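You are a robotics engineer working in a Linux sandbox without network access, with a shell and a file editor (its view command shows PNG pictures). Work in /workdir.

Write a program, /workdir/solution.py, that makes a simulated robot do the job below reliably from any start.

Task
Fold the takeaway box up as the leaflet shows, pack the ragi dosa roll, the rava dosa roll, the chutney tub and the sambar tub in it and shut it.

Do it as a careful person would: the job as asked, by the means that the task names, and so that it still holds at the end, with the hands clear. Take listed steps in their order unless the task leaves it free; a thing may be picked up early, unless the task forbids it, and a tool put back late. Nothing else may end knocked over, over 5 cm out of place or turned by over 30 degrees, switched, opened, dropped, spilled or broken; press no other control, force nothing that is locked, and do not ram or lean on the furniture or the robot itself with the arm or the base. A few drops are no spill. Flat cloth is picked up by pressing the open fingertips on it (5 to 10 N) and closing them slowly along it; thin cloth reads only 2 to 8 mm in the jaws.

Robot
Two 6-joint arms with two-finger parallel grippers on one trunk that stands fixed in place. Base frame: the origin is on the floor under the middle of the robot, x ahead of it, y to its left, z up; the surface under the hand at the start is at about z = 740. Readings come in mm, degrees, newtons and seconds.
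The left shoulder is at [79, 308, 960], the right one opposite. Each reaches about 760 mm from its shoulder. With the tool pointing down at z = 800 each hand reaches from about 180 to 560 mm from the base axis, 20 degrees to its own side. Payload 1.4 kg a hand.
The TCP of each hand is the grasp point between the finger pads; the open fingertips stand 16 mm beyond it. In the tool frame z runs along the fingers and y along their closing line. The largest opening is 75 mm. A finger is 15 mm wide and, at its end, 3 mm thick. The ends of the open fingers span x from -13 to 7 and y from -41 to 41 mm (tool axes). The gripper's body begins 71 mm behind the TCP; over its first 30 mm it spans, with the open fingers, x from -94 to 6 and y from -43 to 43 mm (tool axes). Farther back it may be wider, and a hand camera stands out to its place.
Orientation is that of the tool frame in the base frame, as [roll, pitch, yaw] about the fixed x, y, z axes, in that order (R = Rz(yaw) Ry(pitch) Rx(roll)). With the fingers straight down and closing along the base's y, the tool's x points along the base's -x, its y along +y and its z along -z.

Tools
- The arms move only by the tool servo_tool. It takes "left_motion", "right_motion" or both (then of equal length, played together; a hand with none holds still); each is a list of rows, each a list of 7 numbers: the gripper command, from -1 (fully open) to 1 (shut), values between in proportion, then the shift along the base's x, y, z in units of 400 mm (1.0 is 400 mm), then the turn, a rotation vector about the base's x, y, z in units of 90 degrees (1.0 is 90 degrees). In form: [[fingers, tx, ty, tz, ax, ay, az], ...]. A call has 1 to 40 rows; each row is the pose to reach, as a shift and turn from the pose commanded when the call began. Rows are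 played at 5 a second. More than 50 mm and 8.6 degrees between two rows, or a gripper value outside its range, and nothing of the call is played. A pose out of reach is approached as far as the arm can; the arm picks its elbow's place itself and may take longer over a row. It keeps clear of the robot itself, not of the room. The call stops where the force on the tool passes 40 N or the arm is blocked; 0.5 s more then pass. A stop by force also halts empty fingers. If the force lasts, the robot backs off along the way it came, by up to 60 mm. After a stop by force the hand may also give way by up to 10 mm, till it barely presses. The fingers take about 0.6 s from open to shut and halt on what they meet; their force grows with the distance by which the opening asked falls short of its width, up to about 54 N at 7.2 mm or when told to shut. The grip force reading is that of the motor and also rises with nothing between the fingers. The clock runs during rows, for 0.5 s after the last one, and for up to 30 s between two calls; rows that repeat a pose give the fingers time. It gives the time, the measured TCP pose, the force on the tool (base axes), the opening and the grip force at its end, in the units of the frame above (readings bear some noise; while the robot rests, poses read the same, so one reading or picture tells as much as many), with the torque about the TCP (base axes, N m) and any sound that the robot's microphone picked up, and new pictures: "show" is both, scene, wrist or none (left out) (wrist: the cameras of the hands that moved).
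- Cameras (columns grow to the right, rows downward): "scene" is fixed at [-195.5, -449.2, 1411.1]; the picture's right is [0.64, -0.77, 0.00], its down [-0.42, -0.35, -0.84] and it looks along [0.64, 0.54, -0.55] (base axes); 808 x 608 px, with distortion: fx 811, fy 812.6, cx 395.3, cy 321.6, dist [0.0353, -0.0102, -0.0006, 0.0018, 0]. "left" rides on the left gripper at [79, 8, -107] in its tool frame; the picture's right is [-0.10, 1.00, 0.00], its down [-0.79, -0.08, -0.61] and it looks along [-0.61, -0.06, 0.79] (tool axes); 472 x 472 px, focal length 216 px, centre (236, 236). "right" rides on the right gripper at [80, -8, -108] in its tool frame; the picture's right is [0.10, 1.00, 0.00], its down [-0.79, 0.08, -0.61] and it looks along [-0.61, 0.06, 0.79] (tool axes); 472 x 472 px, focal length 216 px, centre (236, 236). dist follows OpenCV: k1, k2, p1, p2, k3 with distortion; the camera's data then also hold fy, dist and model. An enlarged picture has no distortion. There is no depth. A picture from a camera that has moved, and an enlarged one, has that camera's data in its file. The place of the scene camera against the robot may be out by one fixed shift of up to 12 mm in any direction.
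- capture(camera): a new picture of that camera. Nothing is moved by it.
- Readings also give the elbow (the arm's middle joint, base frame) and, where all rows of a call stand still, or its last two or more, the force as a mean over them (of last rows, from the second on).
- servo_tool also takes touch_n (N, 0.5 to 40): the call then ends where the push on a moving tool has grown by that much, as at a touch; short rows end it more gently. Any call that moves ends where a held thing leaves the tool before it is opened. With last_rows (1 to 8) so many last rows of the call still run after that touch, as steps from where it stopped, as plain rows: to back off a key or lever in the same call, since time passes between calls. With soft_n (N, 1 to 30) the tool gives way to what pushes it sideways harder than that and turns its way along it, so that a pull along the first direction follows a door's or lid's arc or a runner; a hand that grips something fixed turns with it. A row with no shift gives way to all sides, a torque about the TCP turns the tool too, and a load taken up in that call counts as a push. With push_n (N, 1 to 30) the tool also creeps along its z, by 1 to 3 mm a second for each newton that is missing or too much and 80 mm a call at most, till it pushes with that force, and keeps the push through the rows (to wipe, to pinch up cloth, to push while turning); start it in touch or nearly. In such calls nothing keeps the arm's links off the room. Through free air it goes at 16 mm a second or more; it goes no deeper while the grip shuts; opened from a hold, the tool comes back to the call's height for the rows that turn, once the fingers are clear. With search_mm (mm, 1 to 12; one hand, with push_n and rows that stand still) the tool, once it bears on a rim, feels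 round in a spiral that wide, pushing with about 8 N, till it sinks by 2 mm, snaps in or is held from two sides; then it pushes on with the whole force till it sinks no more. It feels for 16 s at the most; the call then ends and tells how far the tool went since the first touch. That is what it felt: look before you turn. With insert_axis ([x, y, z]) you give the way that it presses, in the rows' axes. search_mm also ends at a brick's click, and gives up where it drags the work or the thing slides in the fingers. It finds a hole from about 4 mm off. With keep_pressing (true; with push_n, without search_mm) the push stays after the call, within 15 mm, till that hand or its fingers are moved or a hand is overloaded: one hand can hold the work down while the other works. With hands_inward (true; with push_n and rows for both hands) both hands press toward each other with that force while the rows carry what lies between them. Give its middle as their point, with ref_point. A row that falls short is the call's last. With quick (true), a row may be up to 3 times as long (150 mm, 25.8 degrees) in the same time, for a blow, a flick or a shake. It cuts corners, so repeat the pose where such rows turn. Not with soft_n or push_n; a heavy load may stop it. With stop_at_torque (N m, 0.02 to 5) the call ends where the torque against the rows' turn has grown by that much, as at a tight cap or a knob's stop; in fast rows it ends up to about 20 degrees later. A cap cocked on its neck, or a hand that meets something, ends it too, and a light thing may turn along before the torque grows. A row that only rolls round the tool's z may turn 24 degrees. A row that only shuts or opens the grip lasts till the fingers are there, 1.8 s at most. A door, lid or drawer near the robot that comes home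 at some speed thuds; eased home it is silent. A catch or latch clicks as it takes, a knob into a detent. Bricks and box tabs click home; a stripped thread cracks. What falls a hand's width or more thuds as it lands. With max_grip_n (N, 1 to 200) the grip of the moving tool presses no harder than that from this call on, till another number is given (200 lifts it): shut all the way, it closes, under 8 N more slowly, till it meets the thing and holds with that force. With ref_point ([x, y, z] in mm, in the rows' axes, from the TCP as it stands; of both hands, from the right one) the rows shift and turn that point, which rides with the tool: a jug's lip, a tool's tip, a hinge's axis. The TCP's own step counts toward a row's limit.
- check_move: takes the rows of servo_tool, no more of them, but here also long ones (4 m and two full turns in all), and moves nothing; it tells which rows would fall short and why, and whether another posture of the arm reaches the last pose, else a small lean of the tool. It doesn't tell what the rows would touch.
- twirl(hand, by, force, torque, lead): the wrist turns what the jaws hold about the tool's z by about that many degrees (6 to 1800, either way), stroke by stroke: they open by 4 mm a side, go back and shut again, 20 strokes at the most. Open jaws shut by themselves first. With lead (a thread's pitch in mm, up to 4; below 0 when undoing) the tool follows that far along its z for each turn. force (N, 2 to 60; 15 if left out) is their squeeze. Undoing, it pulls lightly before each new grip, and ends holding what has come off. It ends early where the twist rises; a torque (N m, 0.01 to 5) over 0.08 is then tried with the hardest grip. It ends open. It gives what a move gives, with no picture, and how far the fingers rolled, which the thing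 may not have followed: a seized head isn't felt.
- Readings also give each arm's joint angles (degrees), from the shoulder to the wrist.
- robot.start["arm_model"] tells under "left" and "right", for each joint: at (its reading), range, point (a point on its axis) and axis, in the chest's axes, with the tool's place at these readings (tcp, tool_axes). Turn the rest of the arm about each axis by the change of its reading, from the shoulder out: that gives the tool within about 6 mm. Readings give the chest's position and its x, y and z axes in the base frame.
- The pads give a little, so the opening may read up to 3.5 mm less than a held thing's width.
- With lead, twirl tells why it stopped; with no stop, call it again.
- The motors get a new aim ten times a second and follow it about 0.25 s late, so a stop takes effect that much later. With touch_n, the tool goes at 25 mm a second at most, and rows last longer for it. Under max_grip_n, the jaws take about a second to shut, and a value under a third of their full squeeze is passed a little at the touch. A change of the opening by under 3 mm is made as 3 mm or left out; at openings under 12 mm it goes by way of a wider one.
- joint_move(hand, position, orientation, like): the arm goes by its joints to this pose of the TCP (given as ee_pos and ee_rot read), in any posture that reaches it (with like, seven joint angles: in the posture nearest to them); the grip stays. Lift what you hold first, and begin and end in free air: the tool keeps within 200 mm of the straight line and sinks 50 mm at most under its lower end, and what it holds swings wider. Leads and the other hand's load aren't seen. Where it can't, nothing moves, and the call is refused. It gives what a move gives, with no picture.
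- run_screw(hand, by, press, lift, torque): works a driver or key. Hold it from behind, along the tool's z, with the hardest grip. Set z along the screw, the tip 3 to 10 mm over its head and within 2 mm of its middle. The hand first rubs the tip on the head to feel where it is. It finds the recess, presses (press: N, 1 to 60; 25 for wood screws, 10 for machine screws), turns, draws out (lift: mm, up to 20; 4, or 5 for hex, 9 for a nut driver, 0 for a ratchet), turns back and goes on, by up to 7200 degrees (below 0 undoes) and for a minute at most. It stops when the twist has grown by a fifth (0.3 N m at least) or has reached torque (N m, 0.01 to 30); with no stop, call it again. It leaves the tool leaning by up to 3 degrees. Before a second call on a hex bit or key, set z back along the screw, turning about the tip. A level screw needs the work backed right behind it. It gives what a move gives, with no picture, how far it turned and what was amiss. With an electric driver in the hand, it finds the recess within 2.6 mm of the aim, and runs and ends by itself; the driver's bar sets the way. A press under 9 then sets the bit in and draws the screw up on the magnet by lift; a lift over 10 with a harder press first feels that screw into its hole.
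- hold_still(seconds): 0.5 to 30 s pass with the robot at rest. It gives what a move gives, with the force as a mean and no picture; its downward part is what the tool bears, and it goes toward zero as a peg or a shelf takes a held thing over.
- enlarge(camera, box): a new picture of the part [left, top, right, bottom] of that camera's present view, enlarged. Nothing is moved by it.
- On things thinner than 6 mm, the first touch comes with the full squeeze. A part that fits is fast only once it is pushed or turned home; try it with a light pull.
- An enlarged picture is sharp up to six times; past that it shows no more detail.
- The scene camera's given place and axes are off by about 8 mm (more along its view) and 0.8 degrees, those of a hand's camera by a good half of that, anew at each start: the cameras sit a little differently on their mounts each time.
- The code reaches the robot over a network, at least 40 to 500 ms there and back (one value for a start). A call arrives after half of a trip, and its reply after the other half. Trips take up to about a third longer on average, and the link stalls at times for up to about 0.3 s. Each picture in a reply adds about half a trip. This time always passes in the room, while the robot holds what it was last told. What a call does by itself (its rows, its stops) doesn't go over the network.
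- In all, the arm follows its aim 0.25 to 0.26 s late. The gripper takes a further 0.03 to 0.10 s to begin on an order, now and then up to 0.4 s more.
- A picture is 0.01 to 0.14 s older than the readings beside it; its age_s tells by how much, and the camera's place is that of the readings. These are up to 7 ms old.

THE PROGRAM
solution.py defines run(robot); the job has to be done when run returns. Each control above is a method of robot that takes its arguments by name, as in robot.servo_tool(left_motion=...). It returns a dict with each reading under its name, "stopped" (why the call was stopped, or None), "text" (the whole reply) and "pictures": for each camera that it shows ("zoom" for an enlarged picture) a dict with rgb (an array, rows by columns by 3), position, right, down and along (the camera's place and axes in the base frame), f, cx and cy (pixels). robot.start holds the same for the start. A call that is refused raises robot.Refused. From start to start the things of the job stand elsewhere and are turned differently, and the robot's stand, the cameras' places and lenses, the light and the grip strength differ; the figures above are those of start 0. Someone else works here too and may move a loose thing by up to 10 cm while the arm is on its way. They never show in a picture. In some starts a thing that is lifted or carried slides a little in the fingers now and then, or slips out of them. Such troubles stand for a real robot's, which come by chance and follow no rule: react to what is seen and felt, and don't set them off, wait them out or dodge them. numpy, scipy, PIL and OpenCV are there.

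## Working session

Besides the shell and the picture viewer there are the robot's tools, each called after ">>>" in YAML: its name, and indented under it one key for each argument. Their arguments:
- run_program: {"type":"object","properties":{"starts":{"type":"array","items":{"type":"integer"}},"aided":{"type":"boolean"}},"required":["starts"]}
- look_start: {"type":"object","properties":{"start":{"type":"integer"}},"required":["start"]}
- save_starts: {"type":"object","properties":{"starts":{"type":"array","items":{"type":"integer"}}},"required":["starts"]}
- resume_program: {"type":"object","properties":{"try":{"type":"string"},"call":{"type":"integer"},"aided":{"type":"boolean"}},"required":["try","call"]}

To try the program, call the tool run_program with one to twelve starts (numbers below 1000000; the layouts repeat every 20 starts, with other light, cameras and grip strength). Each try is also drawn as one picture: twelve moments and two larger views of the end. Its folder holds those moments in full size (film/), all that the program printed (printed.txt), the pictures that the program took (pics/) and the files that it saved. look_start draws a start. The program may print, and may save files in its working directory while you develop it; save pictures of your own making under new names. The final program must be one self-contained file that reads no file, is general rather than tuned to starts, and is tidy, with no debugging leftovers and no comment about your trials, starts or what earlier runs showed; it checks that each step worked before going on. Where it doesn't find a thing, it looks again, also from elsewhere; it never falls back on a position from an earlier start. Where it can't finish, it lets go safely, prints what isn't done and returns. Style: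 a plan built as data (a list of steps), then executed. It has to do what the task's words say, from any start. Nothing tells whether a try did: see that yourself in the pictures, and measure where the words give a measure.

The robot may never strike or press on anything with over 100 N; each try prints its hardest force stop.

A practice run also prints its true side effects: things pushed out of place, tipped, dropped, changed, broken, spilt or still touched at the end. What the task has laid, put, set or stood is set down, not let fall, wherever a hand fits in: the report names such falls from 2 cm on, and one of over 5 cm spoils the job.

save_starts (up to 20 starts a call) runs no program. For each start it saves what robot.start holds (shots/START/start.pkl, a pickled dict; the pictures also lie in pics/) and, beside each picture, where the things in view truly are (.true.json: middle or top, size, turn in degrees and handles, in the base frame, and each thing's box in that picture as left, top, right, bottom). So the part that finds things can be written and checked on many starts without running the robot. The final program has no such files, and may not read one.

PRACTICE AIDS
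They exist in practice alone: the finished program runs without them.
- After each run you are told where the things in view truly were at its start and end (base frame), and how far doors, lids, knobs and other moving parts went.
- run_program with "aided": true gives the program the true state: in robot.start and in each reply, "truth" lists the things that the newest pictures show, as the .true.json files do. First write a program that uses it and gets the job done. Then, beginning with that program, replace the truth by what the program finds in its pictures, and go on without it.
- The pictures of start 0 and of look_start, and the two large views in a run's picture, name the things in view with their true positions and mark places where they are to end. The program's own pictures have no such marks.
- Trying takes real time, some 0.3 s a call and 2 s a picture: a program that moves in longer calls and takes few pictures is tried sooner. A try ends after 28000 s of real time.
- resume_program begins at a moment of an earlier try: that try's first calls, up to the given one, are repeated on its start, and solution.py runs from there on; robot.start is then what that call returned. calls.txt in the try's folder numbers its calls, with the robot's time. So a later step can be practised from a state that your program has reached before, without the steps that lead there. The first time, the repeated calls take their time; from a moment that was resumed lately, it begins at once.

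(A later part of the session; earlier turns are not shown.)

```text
truly, parts that move: takeaway box right lid wing turns from 90 (shut) to 0 (open) degrees: 0 at the start, 0 to 134.5 on the way, 88 at the end; takeaway box lid turns from 90 (shut) to 0 (open) degrees: 0 at the start, -1.5 to 93.2 on the way, 93.2 at the end; takeaway box lid flap turns from 90 (shut) to 0 (open) degrees: 0 at the start, -25.7 to 110.9 on the way, 86.7 at the end; takeaway box right back ear turns from 90 (shut) to 0 (open) degrees: 0 at the start, -78.9 to 162.6 on the way, 89.5 at the end; takeaway box back wall turns from 90 (shut) to 0 (open) degrees: -0 at the start, -3 to 90.5 on the way, 88.2 at the end; takeaway box right front ear turns from 90 (shut) to 0 (open) degrees: -0 at the start, -78.9 to 163 on the way, 89.6 at the end; takeaway box inner wall turns from 90 (shut) to 0 (open) degrees: -0 at the start, -0 to 110.5 on the way, 87.1 at the end; takeaway box left lid wing turns from 90 (shut) to 0 (open) degrees: 0 at the start, -0.3 to 135.7 on the way, 88.1 at the end
175s rs 90 (90) | 282s ls 89 (90) | 344s lfe 83 (86) | 404s lbe 85 (85) | 456s rfe 17 (17) | 511s rfe 90 (90) | 579s rbe 32 (33) | 634s rbe 91 (90) | 756s fw 86 (90) | 836s bw 45 (45) | 916s rlw 76 (74) | 994s llw 44 (43) | 1067s llw 76 (76) | 1164s lf 58 (56) | 1271s lf 63 (62) | 1332s rdr -9 | 1380s rdr -3 | 1473s ct -8 | 1519s st -4 | 1584s l 96 (66) | lid: stopped in row 5 (right hand): the force on the tool passed its limit at 40 N (the readings are from after the stop); the commanded pose is now the measured one
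1626s l 67 (66) | 1689s l 89 (93) | The box is folded, packed and shut.

start 115: the program ran to its end; ended at 1292 s after 677 calls; force stops 0; side effects: parcel roll broken; picture: runs/086_start115/film.png
truly, at the start (base frame, mm): takeaway box middle [303.0, 106.0, 741.0], turned -169.0 degrees; ragi dosa roll middle [453.0, -520.0, 756.0], turned 41.0 degrees; takeaway box inside top [303.0, 104.0, 743.0], turned -169.0 degrees; rava dosa roll middle [500.0, -482.0, 756.0], turned 38.0 degrees; chutney tub middle [419.0, 357.0, 754.0], turned 10.0 degrees; sambar tub middle [637.0, 362.0, 754.0], turned -13.0 degrees; takeaway box lid middle [350.0, -130.0, 741.0], turned to 0.0 degrees (shut 90.0, open 0.0); takeaway box lid flap middle [372.0, -242.0, 741.0], turned to 0.0 degrees (shut 90.0, open 0.0); takeaway box left side middle [419.0, 129.0, 741.0], turned to 0.0 degrees (shut 90.0, open 0.0); takeaway box left front ear middle [394.0, 249.0, 741.0], turned to -0.0 degrees (shut 90.0, open 0.0); takeaway box front wall middle [279.0, 227.0, 741.0], turned to -0.0 degrees (shut 90.0, open 0.0); takeaway box right lid wing middle [245.0, -155.0, 741.0], turned to 0.0 degrees (shut 90.0, open 0.0); takeaway box wall top middle [273.0, 256.0, 741.0], turned to -0.0 degrees (shut 90.0, open 0.0); takeaway box left lid wing middle [457.0, -113.0, 741.0], turned to 0.0 degrees (shut 90.0, open 0.0); takeaway box inner wall middle [267.0, 285.0, 741.0], turned to -0.0 degrees (shut 90.0, open 0.0); takeaway box back wall middle [327.0, -15.0, 741.0], turned to -0.0 degrees (shut 90.0, open 0.0)
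truly, at the end (base frame, mm): takeaway box inside top [362.0, -4.0, 743.0], turned -92.0 degrees; steel dosa platter middle [477.0, -501.0, 744.0], turned 39.0 degrees; takeaway box right side middle [357.0, -96.0, 768.0], turned to 89.7 degrees (shut 90.0, open 0.0); takeaway box right lid wing middle [359.0, -92.0, 771.0], turned to 88.0 degrees (shut 90.0, open 0.0); takeaway box left side middle [364.0, 87.0, 768.0], turned to 89.9 degrees (shut 90.0, open 0.0); takeaway box left lid wing middle [366.0, 84.0, 771.0], turned to 88.1 degrees (shut 90.0, open 0.0); takeaway box wall top middle [267.0, 0.0, 794.0], turned to 90.8 degrees (shut 90.0, open 0.0); takeaway box lid middle [366.0, -4.0, 792.0], turned to 91.5 degrees (shut 90.0, open 0.0); takeaway box inner wall middle [271.0, 0.0, 768.0], turned to 88.4 degrees (shut 90.0, open 0.0); takeaway box front wall middle [264.0, 0.0, 768.0], turned to 89.5 degrees (shut 90.0, open 0.0); takeaway box lid flap middle [275.0, -1.0, 767.0], turned to 88.8 degrees (shut 90.0, open 0.0)
truly, parts that move: takeaway box lid turns from 90 (shut) to 0 (open) degrees: 0 at the start, -1.5 to 91.5 on the way, 91.5 at the end; takeaway box lid flap turns from 90 (shut) to 0 (open) degrees: 0 at the start, -27.9 to 123 on the way, 88.8 at the end; takeaway box left side turns from 90 (shut) to 0 (open) degrees: 0 at the start, 0 to 160.6 on the way, 89.9 at the end; takeaway box left front ear turns from 90 (shut) to 0 (open) degrees: -0 at the start, -71.6 to 159.6 on the way, 89.6 at the end; takeaway box front wall turns from 90 (shut) to 0 (open) degrees: -0 at the start, -0 to 90.5 on the way, 89.5 at the end; takeaway box right lid wing turns from 90 (shut) to 0 (open) degrees: 0 at the start, 0 to 138.9 on the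 way, 88 at the end; takeaway box wall top turns from 90 (shut) to 0 (open) degrees: -0 at the start, -0.1 to 97.8 on the way, 90.8 at the end; takeaway box left lid wing turns from 90 (shut) to 0 (open) degrees: 0 at the start, 0 to 143 on the way, 88.1 at the end
161s rs 90 (89) | 261s ls 91 (89) | 335s lbe 87 (86) | 393s lfe 87 (89) | 442s rbe 31 (32) | 493s rbe 90 (90) | 542s rfe 18 (18) | 594s rfe 91 (90) | 718s fw 87 (90) | 794s bw 41 (43) | 874s rlw 77 (77) | 944s llw 79 (78) | 998s lf 66 (65) | 1039s rdr -2 | 1086s rdr -2 | 1129s ct -1 | 1173s st -3 | 1233s l 93 (58) | 1292s l 90 (92) | The box is folded, packed and shut.

start 118: the program ran to its end; ended at 1742 s after 754 calls; force stops 0; side effects: none; picture: runs/086_start118/film.png
truly, at the start (base frame, mm): takeaway box middle [391.0, 151.0, 741.0], turned 148.0 degrees; ragi dosa roll middle [405.0, -401.0, 756.0], turned -173.0 degrees; takeaway box inside top [390.0, 150.0, 743.0], turned 148.0 degrees; rava dosa roll middle [345.0, -406.0, 756.0], turned -176.0 degrees; chutney tub middle [389.0, 494.0, 754.0], turned 30.0 degrees; sambar tub middle [556.0, 358.0, 754.0], turned -9.0 degrees; steel dosa platter middle [375.0, -404.0, 744.0], turned -175.0 degrees; takeaway box right front ear middle [357.0, 318.0, 741.0], turned to -0.0 degrees (shut 90.0, open 0.0); takeaway box lid flap middle [200.0, -148.0, 741.0], turned to 0.0 degrees (shut 90.0, open 0.0); takeaway box right side middle [291.0, 214.0, 741.0], turned to 0.0 degrees (shut 90.0, open 0.0); takeaway box left lid wing middle [350.0, -113.0, 741.0], turned to 0.0 degrees (shut 90.0, open 0.0); takeaway box inner wall middle [489.0, 305.0, 741.0], turned to -0.0 degrees (shut 90.0, open 0.0); takeaway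 box wall top middle [473.0, 280.0, 741.0], turned to -0.0 degrees (shut 90.0, open 0.0); takeaway box front wall middle [457.0, 255.0, 741.0], turned to -0.0 degrees (shut 90.0, open 0.0); takeaway box lid middle [261.0, -53.0, 741.0], turned to 0.0 degrees (shut 90.0, open 0.0); takeaway box right back ear middle [225.0, 111.0, 741.0], turned to 0.0 degrees (shut 90.0, open 0.0)
truly, at the end (base frame, mm): takeaway box middle [376.0, -1.0, 741.0], turned -95.0 degrees; steel dosa platter middle [375.0, -404.0, 744.0], turned -175.0 degrees; takeaway box left side middle [384.0, 90.0, 768.0], turned to 89.9 degrees (shut 90.0, open 0.0); takeaway box left lid wing middle [385.0, 86.0, 772.0], turned to 88.1 degrees (shut 90.0, open 0.0); takeaway box right side middle [367.0, -92.0, 768.0], turned to 90.1 degrees (shut 90.0, open 0.0); takeaway box right lid wing middle [369.0, -88.0, 772.0], turned to 88.1 degrees (shut 90.0, open 0.0); takeaway box wall top middle [283.0, 8.0, 794.0], turned to 93.0 degrees (shut 90.0, open 0.0); takeaway box lid flap middle [290.0, 7.0, 769.0], turned to 89.6 degrees (shut 90.0, open 0.0); takeaway box front wall middle [279.0, 8.0, 768.0], turned to 89.5 degrees (shut 90.0, open 0.0); takeaway box inner wall middle [287.0, 7.0, 768.0], turned to 86.2 degrees (shut 90.0, open 0.0); takeaway box lid middle [380.0, -1.0, 793.0], turned to 90.7 degrees (shut 90.0, open 0.0)
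truly, parts that move: takeaway box right front ear turns from 90 (shut) to 0 (open) degrees: -0 at the start, -73.4 to 162 on the way, 89.6 at the end; takeaway box lid flap turns from 90 (shut) to 0 (open) degrees: 0 at the start, -28.5 to 109.6 on the way, 89.6 at the end; takeaway box right side turns from 90 (shut) to 0 (open) degrees: 0 at the start, 0 to 160.9 on the way, 90.1 at the end; takeaway box left lid wing turns from 90 (shut) to 0 (open) degrees: 0 at the start, 0 to 135.4 on the way, 88.1 at the end; takeaway box inner wall turns from 90 (shut) to 0 (open) degrees: -0 at the start, -0 to 110.2 on the way, 86.2 at the end; takeaway box wall top turns from 90 (shut) to 0 (open) degrees: -0 at the start, -0 to 98 on the way, 93 at the end; takeaway box front wall turns from 90 (shut) to 0 (open) degrees: -0 at the start, -0 to 90.6 on the way, 89.5 at the end; takeaway box lid turns from 90 (shut) to 0 (open) degrees: 0 at the start, -1.6 to 90.7 on the way, 90.7 at the end
143s rs 91 (90) | 250s ls 91 (90) | 311s lbe 77 (78) | 374s rfe 82 (90) | 429s rfe 86 (94) | 489s lbe 90 (93) | 562s rbe 33 (33) | 626s lfe 87 (89) | 683s rbe 94 (90) | 815s fw 88 (90) | 882s bw 46 (46) | 970s rlw 78 (76) | 1050s llw 75 (75) | 1155s lf 56 (56) | 1220s lf 64 (61) | 1304s rdr -5 | 1418s rdr -6 | 1498s ct -4 | 1549s st -5 | lid: the box is not where it was
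1618s l 51 (36) | 1676s l 99 (65) | 1742s l 90 (91) | The box is folded, packed and shut.

start 127: the program ran to its end; ended at 2146 s after 849 calls; force stops 0; side effects: none; picture: runs/086_start127/film.png
truly, at the start (base frame, mm): takeaway box middle [327.0, 103.0, 741.0], turned 169.0 degrees; ragi dosa roll middle [580.0, -230.0, 756.0], turned -153.0 degrees; takeaway box inside top [326.0, 102.0, 743.0], turned 169.0 degrees; rava dosa roll middle [526.0, -256.0, 756.0], turned -156.0 degrees; chutney tub middle [352.0, 462.0, 754.0], turned 136.0 degrees; sambar tub middle [599.0, 492.0, 754.0], turned 129.0 degrees; takeaway box lid flap middle [260.0, -245.0, 741.0], turned to 0.0 degrees (shut 90.0, open 0.0); takeaway box left lid wing middle [387.0, -157.0, 741.0], turned to 0.0 degrees (shut 90.0, open 0.0); takeaway box lid middle [281.0, -133.0, 741.0], turned to 0.0 degrees (shut 90.0, open 0.0); takeaway box right front ear middle [234.0, 246.0, 741.0], turned to -0.0 degrees (shut 90.0, open 0.0); takeaway box inner wall middle [361.0, 283.0, 741.0], turned to -0.0 degrees (shut 90.0, open 0.0); steel dosa platter middle [553.0, -243.0, 744.0], turned -155.0 degrees; takeaway box wall top middle [355.0, 254.0, 741.0], turned to -0.0 degrees (shut 90.0, open 0.0); takeaway box right lid wing middle [175.0, -117.0, 741.0], turned to 0.0 degrees (shut 90.0, open 0.0); takeaway box front wall middle [350.0, 225.0, 741.0], turned to -0.0 degrees (shut 90.0, open 0.0); takeaway box left back ear middle [420.0, -39.0, 741.0], turned to 0.0 degrees (shut 90.0, open 0.0)
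truly, at the end (base frame, mm): takeaway box middle [359.0, 1.0, 741.0], turned -93.0 degrees; takeaway box inside top [361.0, 1.0, 743.0], turned -93.0 degrees; takeaway box left side middle [364.0, 92.0, 768.0], turned to 90.7 degrees (shut 90.0, open 0.0); steel dosa platter middle [553.0, -243.0, 744.0], turned -155.0 degrees; takeaway box right side middle [355.0, -91.0, 768.0], turned to 89.5 degrees (shut 90.0, open 0.0); takeaway box left lid wing middle [366.0, 88.0, 770.0], turned to 88.2 degrees (shut 90.0, open 0.0); takeaway box right lid wing middle [358.0, -87.0, 770.0], turned to 88.0 degrees (shut 90.0, open 0.0); takeaway box wall top middle [266.0, 6.0, 795.0], turned to 87.2 degrees (shut 90.0, open 0.0); takeaway box inner wall middle [270.0, 5.0, 769.0], turned to 92.0 degrees (shut 90.0, open 0.0); takeaway box front wall middle [263.0, 6.0, 768.0], turned to 89.5 degrees (shut 90.0, open 0.0); takeaway box lid flap middle [273.0, 5.0, 766.0], turned to 87.8 degrees (shut 90.0, open 0.0); takeaway box lid middle [365.0, 1.0, 791.0], turned to 92.4 degrees (shut 90.0, open 0.0); leaflet middle [669.0, 196.0, 873.0], turned -94.0 degrees
truly, parts that move: takeaway box lid flap turns from 90 (shut) to 0 (open) degrees: 0 at the start, -25.8 to 127.9 on the way, 87.8 at the end; takeaway box left lid wing turns from 90 (shut) to 0 (open) degrees: 0 at the start, 0 to 132.4 on the way, 88.2 at the end; takeaway box lid turns from 90 (shut) to 0 (open) degrees: 0 at the start, -1.5 to 92.4 on the way, 92.4 at the end; takeaway box right front ear turns from 90 (shut) to 0 (open) degrees: -0 at the start, -71.3 to 162.9 on the way, 89.6 at the end; takeaway box inner wall turns from 90 (shut) to 0 (open) degrees: -0 at the start, -0 to 106.9 on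 the way, 92 at the end; takeaway box wall top turns from 90 (shut) to 0 (open) degrees: -0 at the start, -0 to 97.4 on the way, 87.2 at the end; takeaway box right lid wing turns from 90 (shut) to 0 (open) degrees: 0 at the start, 0 to 142.3 on the way, 88 at the end; takeaway box front wall turns from 90 (shut) to 0 (open) degrees: -0 at the start, -0 to 90.5 on the way, 89.5 at the end
150s ls 91 (91) | 254s rs 57 (55) | 327s rs 92 (91) | 390s rfe 89 (92) | 452s lbe 82 (82) | 513s lbe 96 (94) | 594s lfe 83 (87) | 677s rbe 24 (26) | 756s rbe 92 (90) | 902s fw 87 (90) | 1015s bw 44 (45) | 1115s llw 73 (73) | 1198s rlw 51 (50) | 1295s rlw 80 (80) | 1406s lf 62 (61) | ragi dosa roll: the right hand has no free way
1528s rdr -1000 | 1630s rdr -4 | 1758s rdr -3 | 1881s ct -2 | 2004s st -3 | 2083s l 97 (66) | 2146s l 90 (92) | The box is folded, packed and shut.

start 137: the program ran to its end; ended at 1599 s after 751 calls; force stops 0; side effects: none; picture: runs/086_start137/film.png
truly, at the start (base frame, mm): takeaway box middle [338.0, -127.0, 741.0], turned 20.0 degrees; ragi dosa roll middle [330.0, -481.0, 756.0], turned -19.0 degrees; takeaway box inside top [337.0, -126.0, 743.0], turned 20.0 degrees; rava dosa roll middle [386.0, -502.0, 756.0], turned -22.0 degrees; chutney tub middle [357.0, 353.0, 754.0], turned 21.0 degrees; sambar tub middle [540.0, 306.0, 754.0], turned 11.0 degrees; takeaway box front wall middle [379.0, -244.0, 741.0], turned to -0.0 degrees (shut 90.0, open 0.0); takeaway box wall top middle [389.0, -272.0, 741.0], turned to -0.0 degrees (shut 90.0, open 0.0); takeaway box left front ear middle [267.0, -282.0, 741.0], turned to -0.0 degrees (shut 90.0, open 0.0); takeaway box inner wall middle [399.0, -299.0, 741.0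], turned to -0.0 degrees (shut 90.0, open 0.0); takeaway box left side middle [226.0, -167.0, 741.0], turned to 0.0 degrees (shut 90.0, open 0.0); takeaway box right front ear middle [490.0, -203.0, 741.0], turned to -0.0 degrees (shut 90.0, open 0.0); takeaway box right side middle [449.0, -88.0, 741.0], turned to 0.0 degrees (shut 90.0, open 0.0); steel dosa platter middle [358.0, -492.0, 744.0], turned -21.0 degrees; takeaway box back wall middle [296.0, -11.0, 741.0], turned to -0.0 degrees (shut 90.0, open 0.0); takeaway box left back ear middle [185.0, -51.0, 741.0], turned to 0.0 degrees (shut 90.0, open 0.0)
truly, at the end (base frame, mm): steel dosa platter middle [358.0, -492.0, 744.0], turned -21.0 degrees; takeaway box left side middle [368.0, 88.0, 768.0], turned to 89.8 degrees (shut 90.0, open 0.0); takeaway box right side middle [364.0, -96.0, 768.0], turned to 89.4 degrees (shut 90.0, open 0.0); takeaway box left lid wing middle [369.0, 84.0, 771.0], turned to 88.1 degrees (shut 90.0, open 0.0); takeaway box right lid wing middle [366.0, -92.0, 771.0], turned to 88.0 degrees (shut 90.0, open 0.0); takeaway box right front ear middle [271.0, -65.0, 768.0], turned to 89.6 degrees (shut 90.0, open 0.0); takeaway box wall top middle [272.0, -2.0, 795.0], turned to 88.2 degrees (shut 90.0, open 0.0); takeaway box lid middle [371.0, -4.0, 792.0], turned to 91.2 degrees (shut 90.0, open 0.0); takeaway box lid flap middle [280.0, -2.0, 768.0], turned to 89.0 degrees (shut 90.0, open 0.0); takeaway box inner wall middle [276.0, -2.0, 769.0], turned to 91.1 degrees (shut 90.0, open 0.0); takeaway box front wall middle [269.0, -2.0, 768.0], turned to 89.5 degrees (shut 90.0, open 0.0)
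truly, parts that move: takeaway box front wall turns from 90 (shut) to 0 (open) degrees: -0 at the start, -0 to 90.5 on the way, 89.5 at the end; takeaway box wall top turns from 90 (shut) to 0 (open) degrees: -0 at the start, -0.1 to 98.4 on the way, 88.2 at the end; takeaway box left front ear turns from 90 (shut) to 0 (open) degrees: -0 at the start, -78.8 to 162.6 on the way, 89.6 at the end; takeaway box inner wall turns from 90 (shut) to 0 (open) degrees: -0 at the start, -0 to 106.9 on the way, 91.1 at the end; takeaway box left side turns from 90 (shut) to 0 (open) degrees: 0 at the start, 0 to 162 on the way, 89.8 at the end; takeaway box right front ear turns from 90 (shut) to 0 (open) degrees: -0 at the start, -78.9 to 160.5 on the way, 89.6 at the end; takeaway box right side turns from 90 (shut) to 0 (open) degrees: 0 at the start, 0 to 161.7 on the way, 89.4 at the end; takeaway box back wall turns from 90 (shut) to 0 (open) degrees: -0 at the start, -2.9 to 90.5 on the way, 90.1 at the end
170s ls 93 (91) | 281s rs 91 (92) | 342s lfe 92 (91) | 402s rbe 81 (82) | 454s rbe 87 (88) | 508s rfe 6 (5) | 567s rfe 91 (91) | 635s lbe 30 (32) | 692s lbe 90 (90) | 819s fw 88 (90) | 885s bw 44 (45) | 969s rlw 46 (45) | 1045s rlw 79 (78) | 1126s llw 41 (45) | 1224s llw 76 (76) | 1281s lf 63 (64) | 1326s rdr -5 | 1392s rdr -2 | 1438s ct -2 | 1486s st -0 | 1535s l 96 (66) | 1599s l 90 (91) | The box is folded, packed and shut.

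start 122: the program ran to its end; ended at 1442 s after 701 calls; force stops 0; side effects: none; picture: runs/086_start122/film.png
truly, at the start (base frame, mm): takeaway box middle [365.0, -91.0, 741.0], turned 154.0 degrees; ragi dosa roll middle [380.0, -554.0, 756.0], turned 34.0 degrees; takeaway box inside top [364.0, -93.0, 743.0], turned 154.0 degrees; rava dosa roll middle [431.0, -522.0, 756.0], turned 31.0 degrees; chutney tub middle [482.0, 344.0, 754.0], turned -144.0 degrees; sambar tub middle [394.0, 253.0, 754.0], turned -94.0 degrees; steel dosa platter middle [406.0, -538.0, 744.0], turned 32.0 degrees; takeaway box lid flap middle [212.0, -411.0, 741.0], turned to 0.0 degrees (shut 90.0, open 0.0); takeaway box left lid wing middle [357.0, -359.0, 741.0], turned to 0.0 degrees (shut 90.0, open 0.0); takeaway box lid middle [261.0, -309.0, 741.0], turned to 0.0 degrees (shut 90.0, open 0.0); takeaway box right front ear middle [311.0, 70.0, 741.0], turned to -0.0 degrees (shut 90.0, open 0.0); takeaway box right lid wing middle [162.0, -265.0, 741.0], turned to 0.0 degrees (shut 90.0, open 0.0); takeaway box inner wall middle [444.0, 73.0, 741.0], turned to -0.0 degrees (shut 90.0, open 0.0); takeaway box left back ear middle [419.0, -253.0, 741.0], turned to 0.0 degrees (shut 90.0, open 0.0); takeaway box wall top middle [431.0, 47.0, 741.0], turned to -0.0 degrees (shut 90.0, open 0.0); takeaway box back wall middle [312.0, -202.0, 741.0], turned to -0.0 degrees (shut 90.0, open 0.0)
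truly, at the end (base frame, mm): takeaway box middle [353.0, 15.0, 741.0], turned -90.0 degrees; steel dosa platter middle [406.0, -538.0, 744.0], turned 32.0 degrees; takeaway box left side middle [353.0, 107.0, 768.0], turned to 90.9 degrees (shut 90.0, open 0.0); takeaway box left lid wing middle [354.0, 103.0, 772.0], turned to 88.2 degrees (shut 90.0, open 0.0); takeaway box right side middle [353.0, -76.0, 768.0], turned to 89.3 degrees (shut 90.0, open 0.0); takeaway box right lid wing middle [355.0, -72.0, 772.0], turned to 88.0 degrees (shut 90.0, open 0.0); takeaway box wall top middle [259.0, 15.0, 794.0], turned to 90.6 degrees (shut 90.0, open 0.0); takeaway box lid middle [357.0, 15.0, 793.0], turned to 90.3 degrees (shut 90.0, open 0.0); takeaway box lid flap middle [266.0, 15.0, 770.0], turned to 90.0 degrees (shut 90.0, open 0.0); takeaway box inner wall middle [263.0, 15.0, 768.0], turned to 88.6 degrees (shut 90.0, open 0.0); takeaway box front wall middle [256.0, 15.0, 768.0], turned to 89.5 degrees (shut 90.0, open 0.0)
truly, parts that move: takeaway box lid flap turns from 90 (shut) to 0 (open) degrees: 0 at the start, -28.2 to 121.1 on the way, 90 at the end; takeaway box left lid wing turns from 90 (shut) to 0 (open) degrees: 0 at the start, 0 to 146.6 on the way, 88.2 at the end; takeaway box lid turns from 90 (shut) to 0 (open) degrees: 0 at the start, -1.6 to 90.3 on the way, 90.3 at the end; takeaway box right front ear turns from 90 (shut) to 0 (open) degrees: -0 at the start, -74.1 to 162.4 on the way, 89.6 at the end; takeaway box right lid wing turns from 90 (shut) to 0 (open) degrees: 0 at the start, 0 to 139.5 on the way, 88 at the end; takeaway box inner wall turns from 90 (shut) to 0 (open) degrees: -0 at the start, -0 to 110.8 on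 the way, 88.6 at the end; takeaway box left back ear turns from 90 (shut) to 0 (open) degrees: 0 at the start, -78.9 to 160.8 on the way, 90 at the end; takeaway box wall top turns from 90 (shut) to 0 (open) degrees: -0 at the start, -0 to 98.1 on the way, 90.6 at the end
163s rs 91 (90) | 273s ls 90 (89) | 351s lfe 85 (87) | 413s lbe 90 (89) | 464s rfe 25 (24) | 519s rfe 89 (90) | 571s rbe 26 (26) | 625s rbe 91 (90) | 766s fw 88 (90) | 847s bw 44 (44) | 933s llw 54 (53) | 990s llw 78 (82) | 1079s rlw 77 (77) | 1137s lf 66 (68) | 1185s rdr -3 | 1232s rdr -3 | 1276s ct -3 | 1319s st -4 | 1382s l 96 (66) | 1442s l 89 (90) | The box is folded, packed and shut.

start 123: the program ran to its end; ended at 1516 s after 736 calls; force stops 0; side effects: none; picture: runs/086_start123/film.png
truly, at the start (base frame, mm): takeaway box middle [340.0, 75.0, 741.0], turned 151.0 degrees; ragi dosa roll middle [341.0, -335.0, 756.0], turned -50.0 degrees; takeaway box inside top [339.0, 74.0, 743.0], turned 151.0 degrees; rava dosa roll middle [378.0, -382.0, 756.0], turned -53.0 degrees; chutney tub middle [217.0, 432.0, 754.0], turned -82.0 degrees; sambar tub middle [522.0, 582.0, 754.0], turned 162.0 degrees; steel dosa platter middle [360.0, -358.0, 744.0], turned -52.0 degrees; takeaway box right front ear middle [297.0, 240.0, 741.0], turned to -0.0 degrees (shut 90.0, open 0.0); takeaway box front wall middle [400.0, 182.0, 741.0], turned to -0.0 degrees (shut 90.0, open 0.0); takeaway box wall top middle [415.0, 208.0, 741.0], turned to -0.0 degrees (shut 90.0, open 0.0); takeaway box inner wall middle [429.0, 234.0, 741.0], turned to -0.0 degrees (shut 90.0, open 0.0); takeaway box right side middle [237.0, 133.0, 741.0], turned to 0.0 degrees (shut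 90.0, open 0.0); takeaway box left lid wing middle [314.0, -191.0, 741.0], turned to 0.0 degrees (shut 90.0, open 0.0); takeaway box left front ear middle [503.0, 124.0, 741.0], turned to -0.0 degrees (shut 90.0, open 0.0); takeaway box lid flap middle [166.0, -234.0, 741.0], turned to 0.0 degrees (shut 90.0, open 0.0); takeaway box right back ear middle [177.0, 26.0, 741.0], turned to 0.0 degrees (shut 90.0, open 0.0)
truly, at the end (base frame, mm): steel dosa platter middle [365.0, -361.0, 744.0], turned -55.0 degrees; takeaway box right side middle [351.0, -115.0, 768.0], turned to 89.4 degrees (shut 90.0, open 0.0); takeaway box right lid wing middle [354.0, -111.0, 772.0], turned to 88.0 degrees (shut 90.0, open 0.0); takeaway box left side middle [348.0, 68.0, 768.0], turned to 90.2 degrees (shut 90.0, open 0.0); takeaway box left lid wing middle [351.0, 65.0, 772.0], turned to 88.1 degrees (shut 90.0, open 0.0); takeaway box wall top middle [256.0, -25.0, 795.0], turned to 90.1 degrees (shut 90.0, open 0.0); takeaway box lid middle [356.0, -23.0, 793.0], turned to 92.7 degrees (shut 90.0, open 0.0); takeaway box lid flap middle [264.0, -25.0, 769.0], turned to 87.2 degrees (shut 90.0, open 0.0); takeaway box inner wall middle [260.0, -25.0, 768.0], turned to 89.1 degrees (shut 90.0, open 0.0); takeaway box front wall middle [252.0, -25.0, 768.0], turned to 89.5 degrees (shut 90.0, open 0.0); takeaway box back wall middle [447.0, -21.0, 768.0], turned to 88.4 degrees (shut 90.0, open 0.0)
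truly, parts that move: takeaway box right front ear turns from 90 (shut) to 0 (open) degrees: -0 at the start, -72.6 to 163.2 on the way, 89.6 at the end; takeaway box front wall turns from 90 (shut) to 0 (open) degrees: -0 at the start, -0 to 90.5 on the way, 89.5 at the end; takeaway box wall top turns from 90 (shut) to 0 (open) degrees: -0 at the start, -0 to 97.4 on the way, 90.1 at the end; takeaway box inner wall turns from 90 (shut) to 0 (open) degrees: -0 at the start, -0 to 110.2 on the way, 89.1 at the end; takeaway box right side turns from 90 (shut) to 0 (open) degrees: 0 at the start, 0 to 161.1 on the way, 89.4 at the end; takeaway box left lid wing turns from 90 (shut) to 0 (open) degrees: 0 at the start, -0.7 to 132.8 on the way, 88.1 at the end; takeaway box left front ear turns from 90 (shut) to 0 (open) degrees: -0 at the start, -78.9 to 154.1 on the way, 89.6 at the end; takeaway box lid flap turns from 90 (shut) to 0 (open) degrees: 0 at the start, -21.3 to 111.6 on the way, 87.2 at the end
127s ls 89 (89) | 219s rs 90 (90) | 277s rfe 89 (90) | 332s lbe 78 (78) | 388s lbe 92 (92) | 464s lfe 86 (87) | 532s rbe 41 (41) | 585s rbe 90 (90) | 698s fw 89 (90) | 759s bw 47 (46) | 837s llw 41 (39) | 895s rlw 41 (45) | 970s llw 76 (74) | 1044s rlw 77 (76) | 1138s lf 58 (57) | 1209s lf 62 (63) | 1250s rdr -1 | 1290s rdr -2 | 1365s ct -4 | 1412s st -3 | 1459s l 96 (67) | 1516s l 89 (93) | The box is folded, packed and shut.

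start 129: the program ran to its end; ended at 1802 s after 767 calls; force stops 0; side effects: none; picture: runs/086_start129/film.png
truly, at the start (base frame, mm): takeaway box middle [339.0, 168.0, 741.0], turned -162.0 degrees; ragi dosa roll middle [402.0, -346.0, 756.0], turned 172.0 degrees; takeaway box inside top [339.0, 166.0, 743.0], turned -162.0 degrees; rava dosa roll middle [343.0, -336.0, 756.0], turned 169.0 degrees; chutney tub middle [481.0, 536.0, 754.0], turned -151.0 degrees; sambar tub middle [567.0, 475.0, 754.0], turned -89.0 degrees; steel dosa platter middle [372.0, -341.0, 744.0], turned 170.0 degrees; takeaway box front wall middle [301.0, 285.0, 741.0], turned to -0.0 degrees (shut 90.0, open 0.0); takeaway box wall top middle [292.0, 314.0, 741.0], turned to -0.0 degrees (shut 90.0, open 0.0); takeaway box inner wall middle [283.0, 342.0, 741.0], turned to -0.0 degrees (shut 90.0, open 0.0); takeaway box right front ear middle [189.0, 248.0, 741.0], turned to -0.0 degrees (shut 90.0, open 0.0); takeaway box left front ear middle [413.0, 321.0, 741.0], turned to -0.0 degrees (shut 90.0, open 0.0); takeaway box right side middle [226.0, 132.0, 741.0], turned to 0.0 degrees (shut 90.0, open 0.0); takeaway box left side middle [451.0, 204.0, 741.0], turned to 0.0 degrees (shut 90.0, open 0.0); takeaway box back wall middle [377.0, 51.0, 741.0], turned to -0.0 degrees (shut 90.0, open 0.0); takeaway box lid flap middle [448.0, -170.0, 741.0], turned to 0.0 degrees (shut 90.0, open 0.0)
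truly, at the end (base frame, mm): takeaway box middle [361.0, -2.0, 741.0], turned -93.0 degrees; steel dosa platter middle [373.0, -341.0, 744.0], turned 170.0 degrees; takeaway box right side middle [356.0, -93.0, 768.0], turned to 89.9 degrees (shut 90.0, open 0.0); takeaway box left side middle [365.0, 90.0, 768.0], turned to 89.3 degrees (shut 90.0, open 0.0); takeaway box right lid wing middle [358.0, -89.0, 772.0], turned to 88.1 degrees (shut 90.0, open 0.0); takeaway box left lid wing middle [367.0, 86.0, 772.0], turned to 88.0 degrees (shut 90.0, open 0.0); takeaway box left front ear middle [270.0, 65.0, 768.0], turned to 89.6 degrees (shut 90.0, open 0.0); takeaway box wall top middle [267.0, 3.0, 795.0], turned to 89.5 degrees (shut 90.0, open 0.0); takeaway box lid flap middle [275.0, 3.0, 770.0], turned to 88.9 degrees (shut 90.0, open 0.0); takeaway box front wall middle [264.0, 3.0, 768.0], turned to 89.5 degrees (shut 90.0, open 0.0); takeaway box lid middle [366.0, -2.0, 793.0], turned to 91.2 degrees (shut 90.0, open 0.0)
truly, parts that move: takeaway box front wall turns from 90 (shut) to 0 (open) degrees: -0 at the start, -0 to 90.5 on the way, 89.5 at the end; takeaway box wall top turns from 90 (shut) to 0 (open) degrees: -0 at the start, -0 to 98 on the way, 89.5 at the end; takeaway box inner wall turns from 90 (shut) to 0 (open) degrees: -0 at the start, -0 to 105.4 on the way, 89.7 at the end; takeaway box right front ear turns from 90 (shut) to 0 (open) degrees: -0 at the start, -71.7 to 161.7 on the way, 89.6 at the end; takeaway box left front ear turns from 90 (shut) to 0 (open) degrees: -0 at the start, -78.9 to 158.6 on the way, 89.6 at the end; takeaway box right side turns from 90 (shut) to 0 (open) degrees: 0 at the start, 0 to 160.9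 on the way, 89.9 at the end; takeaway box left side turns from 90 (shut) to 0 (open) degrees: 0 at the start, 0 to 161.8 on the way, 89.3 at the end; takeaway box back wall turns from 90 (shut) to 0 (open) degrees: -0 at the start, -0.2 to 90.5 on the way, 89.6 at the end
146s ls 90 (90) | 252s rs 90 (90) | 315s rfe 86 (90) | 373s lbe 71 (70) | 431s lbe 84 (84) | 505s lfe 6 (5) | 569s lfe 87 (90) | 641s rbe 44 (45) | 696s rbe 91 (90) | 817s fw 86 (90) | 882s bw 44 (45) | 966s rlw 77 (74) | 1098s llw 76 (77) | 1184s lf 62 (63) | 1232s rdr -3 | 1317s rdr -4 | chutney tub: the box is not where it was
1435s ct -1000 | 1530s ct -0 | 1648s st -2 | 1739s l 92 (66) | 1802s l 89 (91) | The box is folded, packed and shut.

start 133: the program ran to its end; ended at 1422 s after 765 calls; force stops 0; side effects: none; picture: runs/086_start133/film.png
truly, at the start (base frame, mm): takeaway box middle [446.0, 59.0, 741.0], turned 149.0 degrees; ragi dosa roll middle [571.0, -518.0, 756.0], turned -151.0 degrees; takeaway box inside top [445.0, 57.0, 743.0], turned 149.0 degrees; rava dosa roll middle [518.0, -545.0, 756.0], turned -154.0 degrees; chutney tub middle [397.0, 349.0, 754.0], turned 160.0 degrees; sambar tub middle [618.0, 323.0, 754.0], turned -48.0 degrees; takeaway box lid flap middle [265.0, -246.0, 741.0], turned to 0.0 degrees (shut 90.0, open 0.0); takeaway box right front ear middle [407.0, 224.0, 741.0], turned to -0.0 degrees (shut 90.0, open 0.0); steel dosa platter middle [545.0, -531.0, 744.0], turned -153.0 degrees; takeaway box left lid wing middle [414.0, -207.0, 741.0], turned to 0.0 degrees (shut 90.0, open 0.0); takeaway box inner wall middle [539.0, 216.0, 741.0], turned to -0.0 degrees (shut 90.0, open 0.0); takeaway box lid middle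 [323.0, -149.0, 741.0], turned to 0.0 degrees (shut 90.0, open 0.0); takeaway box wall top middle [524.0, 190.0, 741.0], turned to -0.0 degrees (shut 90.0, open 0.0); takeaway box front wall middle [509.0, 165.0, 741.0], turned to -0.0 degrees (shut 90.0, open 0.0); takeaway box right side middle [345.0, 119.0, 741.0], turned to 0.0 degrees (shut 90.0, open 0.0)
truly, at the end (base frame, mm): takeaway box middle [351.0, 3.0, 741.0], turned -92.0 degrees; steel dosa platter middle [545.0, -531.0, 744.0], turned -153.0 degrees; takeaway box left side middle [354.0, 94.0, 768.0], turned to 89.4 degrees (shut 90.0, open 0.0); takeaway box left lid wing middle [355.0, 90.0, 771.0], turned to 88.0 degrees (shut 90.0, open 0.0); takeaway box right side middle [348.0, -89.0, 768.0], turned to 89.6 degrees (shut 90.0, open 0.0); takeaway box right lid wing middle [350.0, -85.0, 771.0], turned to 88.0 degrees (shut 90.0, open 0.0); takeaway box wall top middle [257.0, 6.0, 794.0], turned to 90.6 degrees (shut 90.0, open 0.0); takeaway box lid middle [355.0, 3.0, 792.0], turned to 91.0 degrees (shut 90.0, open 0.0); takeaway box inner wall middle [261.0, 6.0, 768.0], turned to 88.6 degrees (shut 90.0, open 0.0); takeaway box lid flap middle [264.0, 5.0, 768.0], turned to 89.3 degrees (shut 90.0, open 0.0); takeaway box front wall middle [254.0, 6.0, 768.0], turned to 89.5 degrees (shut 90.0, open 0.0)
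truly, parts that move: takeaway box lid flap turns from 90 (shut) to 0 (open) degrees: 0 at the start, -26.8 to 123.7 on the way, 89.3 at the end; takeaway box right front ear turns from 90 (shut) to 0 (open) degrees: -0 at the start, -78.9 to 163.1 on the way, 89.6 at the end; takeaway box left lid wing turns from 90 (shut) to 0 (open) degrees: 0 at the start, 0 to 137.3 on the way, 88 at the end; takeaway box inner wall turns from 90 (shut) to 0 (open) degrees: -0 at the start, -0 to 111.2 on the way, 88.6 at the end; takeaway box lid turns from 90 (shut) to 0 (open) degrees: 0 at the start, -1.6 to 91 on the way, 91 at the end; takeaway box wall top turns from 90 (shut) to 0 (open) degrees: -0 at the start, -0 to 97.9 on the way, 90.6 at the end; takeaway box front wall turns from 90 (shut) to 0 (open) degrees: -0 at the start, -0 to 90.5 on the way, 89.5 at the end; takeaway box right side turns from 90 (shut) to 0 (open) degrees: 0 at the start, 0 to 161.9 on the way, 89.6 at the end
right side: the finger slipped off the wall's edge
126s rs -2 (1) | 201s rs 89 (89) | 296s ls 89 (89) | 368s lfe 83 (87) | 424s lbe 87 (86) | 472s rbe 32 (32) | 521s rbe 89 (89) | 568s rfe 15 (16) | 618s rfe 87 (90) | 741s fw 87 (90) | 815s bw 44 (45) | 892s rlw 52 (50) | 960s rlw 77 (76) | 1046s llw 76 (75) | 1100s lf 66 (63) | 1143s rdr -3 | 1186s rdr -7 | chutney tub: the chutney tub is not where it was
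1223s ct -1000 | 1268s ct -1 | 1310s st -1 | 1368s l 95 (66) | 1422s l 89 (91) | The box is folded, packed and shut.

start 139: the program ran to its end; ended at 1400 s after 850 calls; force stops 2, the hardest at 46 N; side effects: none; picture: runs/086_start139/film.png
truly, at the start (base frame, mm): takeaway box middle [349.0, 138.0, 741.0], turned 173.0 degrees; ragi dosa roll middle [309.0, -444.0, 756.0], turned 100.0 degrees; takeaway box inside top [349.0, 137.0, 743.0], turned 173.0 degrees; rava dosa roll middle [301.0, -384.0, 756.0], turned 97.0 degrees; chutney tub middle [538.0, 378.0, 754.0], turned 66.0 degrees; sambar tub middle [231.0, 498.0, 754.0], turned -67.0 degrees; takeaway box right lid wing middle [210.0, -91.0, 741.0], turned to 0.0 degrees (shut 90.0, open 0.0); takeaway box lid middle [318.0, -101.0, 741.0], turned to 0.0 degrees (shut 90.0, open 0.0); takeaway box front wall middle [365.0, 260.0, 741.0], turned to -0.0 degrees (shut 90.0, open 0.0); takeaway box right front ear middle [248.0, 275.0, 741.0], turned to -0.0 degrees (shut 90.0, open 0.0); takeaway box wall top middle [369.0, 290.0, 741.0], turned to -0.0 degrees (shut 90.0, open 0.0); takeaway box right back ear middle [216.0, 32.0, 741.0], turned to 0.0 degrees (shut 90.0, open 0.0); takeaway box back wall middle [333.0, 16.0, 741.0], turned to -0.0 degrees (shut 90.0, open 0.0); takeaway box inner wall middle [372.0, 319.0, 741.0], turned to -0.0 degrees (shut 90.0, open 0.0); takeaway box right side middle [232.0, 153.0, 741.0], turned to 0.0 degrees (shut 90.0, open 0.0); takeaway box lid flap middle [303.0, -214.0, 741.0], turned to 0.0 degrees (shut 90.0, open 0.0)
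truly, at the end (base frame, mm): takeaway box middle [388.0, 80.0, 741.0], turned -172.0 degrees; ragi dosa roll middle [309.0, -444.0, 756.0], turned 100.0 degrees; takeaway box inside top [388.0, 78.0, 743.0], turned -172.0 degrees; rava dosa roll middle [301.0, -384.0, 756.0], turned 97.0 degrees; chutney tub middle [538.0, 378.0, 754.0], turned 66.0 degrees; sambar tub middle [231.0, 498.0, 754.0], turned -67.0 degrees; steel dosa platter middle [305.0, -414.0, 744.0], turned 98.0 degrees; takeaway box inner wall middle [371.0, 206.0, 792.0], turned to 74.6 degrees (shut 90.0, open 0.0); takeaway box front wall middle [372.0, 199.0, 755.0], turned to 29.4 degrees (shut 90.0, open 0.0); takeaway box right front ear middle [308.0, 172.0, 771.0], turned to 73.2 degrees (shut 90.0, open 0.0); takeaway box lid flap middle [435.0, -272.0, 742.0], turned to 1.0 degrees (shut 90.0, open 0.0); takeaway box left front ear middle [437.0, 181.0, 768.0], turned to 89.3 degrees (shut 90.0, open 0.0); takeaway box right lid wing middle [314.0, -177.0, 742.0], turned to 0.1 degrees (shut 90.0, open 0.0); takeaway box lid middle [420.0, -159.0, 742.0], turned to -0.1 degrees (shut 90.0, open 0.0); takeaway box right side middle [294.0, 67.0, 768.0], turned to 83.1 degrees (shut 90.0, open 0.0); takeaway box left side middle [479.0, 92.0, 768.0], turned to 90.2 degrees (shut 90.0, open 0.0)
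truly, parts that move: takeaway box right lid wing turns from 90 (shut) to 0 (open) degrees: 0 at the start, 0 to 0.2 on the way, 0.1 at the end; takeaway box lid turns from 90 (shut) to 0 (open) degrees: 0 at the start, -0.9 to 3.7 on the way, -0.1 at the end; takeaway box front wall turns from 90 (shut) to 0 (open) degrees: -0 at the start, -0 to 92.3 on the way, 29.4 at the end; takeaway box right front ear turns from 90 (shut) to 0 (open) degrees: -0 at the start, -74.4 to 107 on the way, 73.2 at the end; takeaway box wall top turns from 90 (shut) to 0 (open) degrees: -0 at the start, -0 to 60.6 on the way, 31.9 at the end; takeaway box right back ear turns from 90 (shut) to 0 (open) degrees: 0 at the start, -78.4 to 162.4 on the way, 72 at the end; takeaway box back wall turns from 90 (shut) to 0 (open) degrees: -0 at the start, -1 to 13.4 on the way, 0.1 at the end; takeaway box inner wall turns from 90 (shut) to 0 (open) degrees: -0 at the start, -0 to 132.1 on the way, 74.6 at the end
158s rs 91 (90) | 260s ls 89 (89) | 320s lfe 86 (88) | 369s rfe 87 (7) | 429s lbe 88 (88) | 496s rbe 32 (32) | 550s rbe 91 (90) | front wall: stopped in row 2 (left hand): the force on the tool passed its limit at 46 N (the readings are from after the stop); the commanded pose is now the measured one
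653s fw 18 (50) | front wall: the box is not where it was
698s fw 14 (50) | 833s fw 43 (51) | 968s fw 19 (24) | front wall: stopped in row 2 (right hand): the force on the tool passed its limit at 40 N (the readings are from after the stop); the commanded pose is now the measured one
1066s fw 21 (26) | 1177s fw 21 (26) | 1289s fw 24 (27) | 1400s fw 25 (29) | Stopped, as it did not come out as it should. Not done: roll the front wall over the ears; raise the back wall and the lid; fold the lid's wings; fold the lid's flap; pack the ragi dosa roll; pack the rava dosa roll; pack the chutney tub; pack the sambar tub; lower the lid, wings inside; shut the lid, flap inside
```

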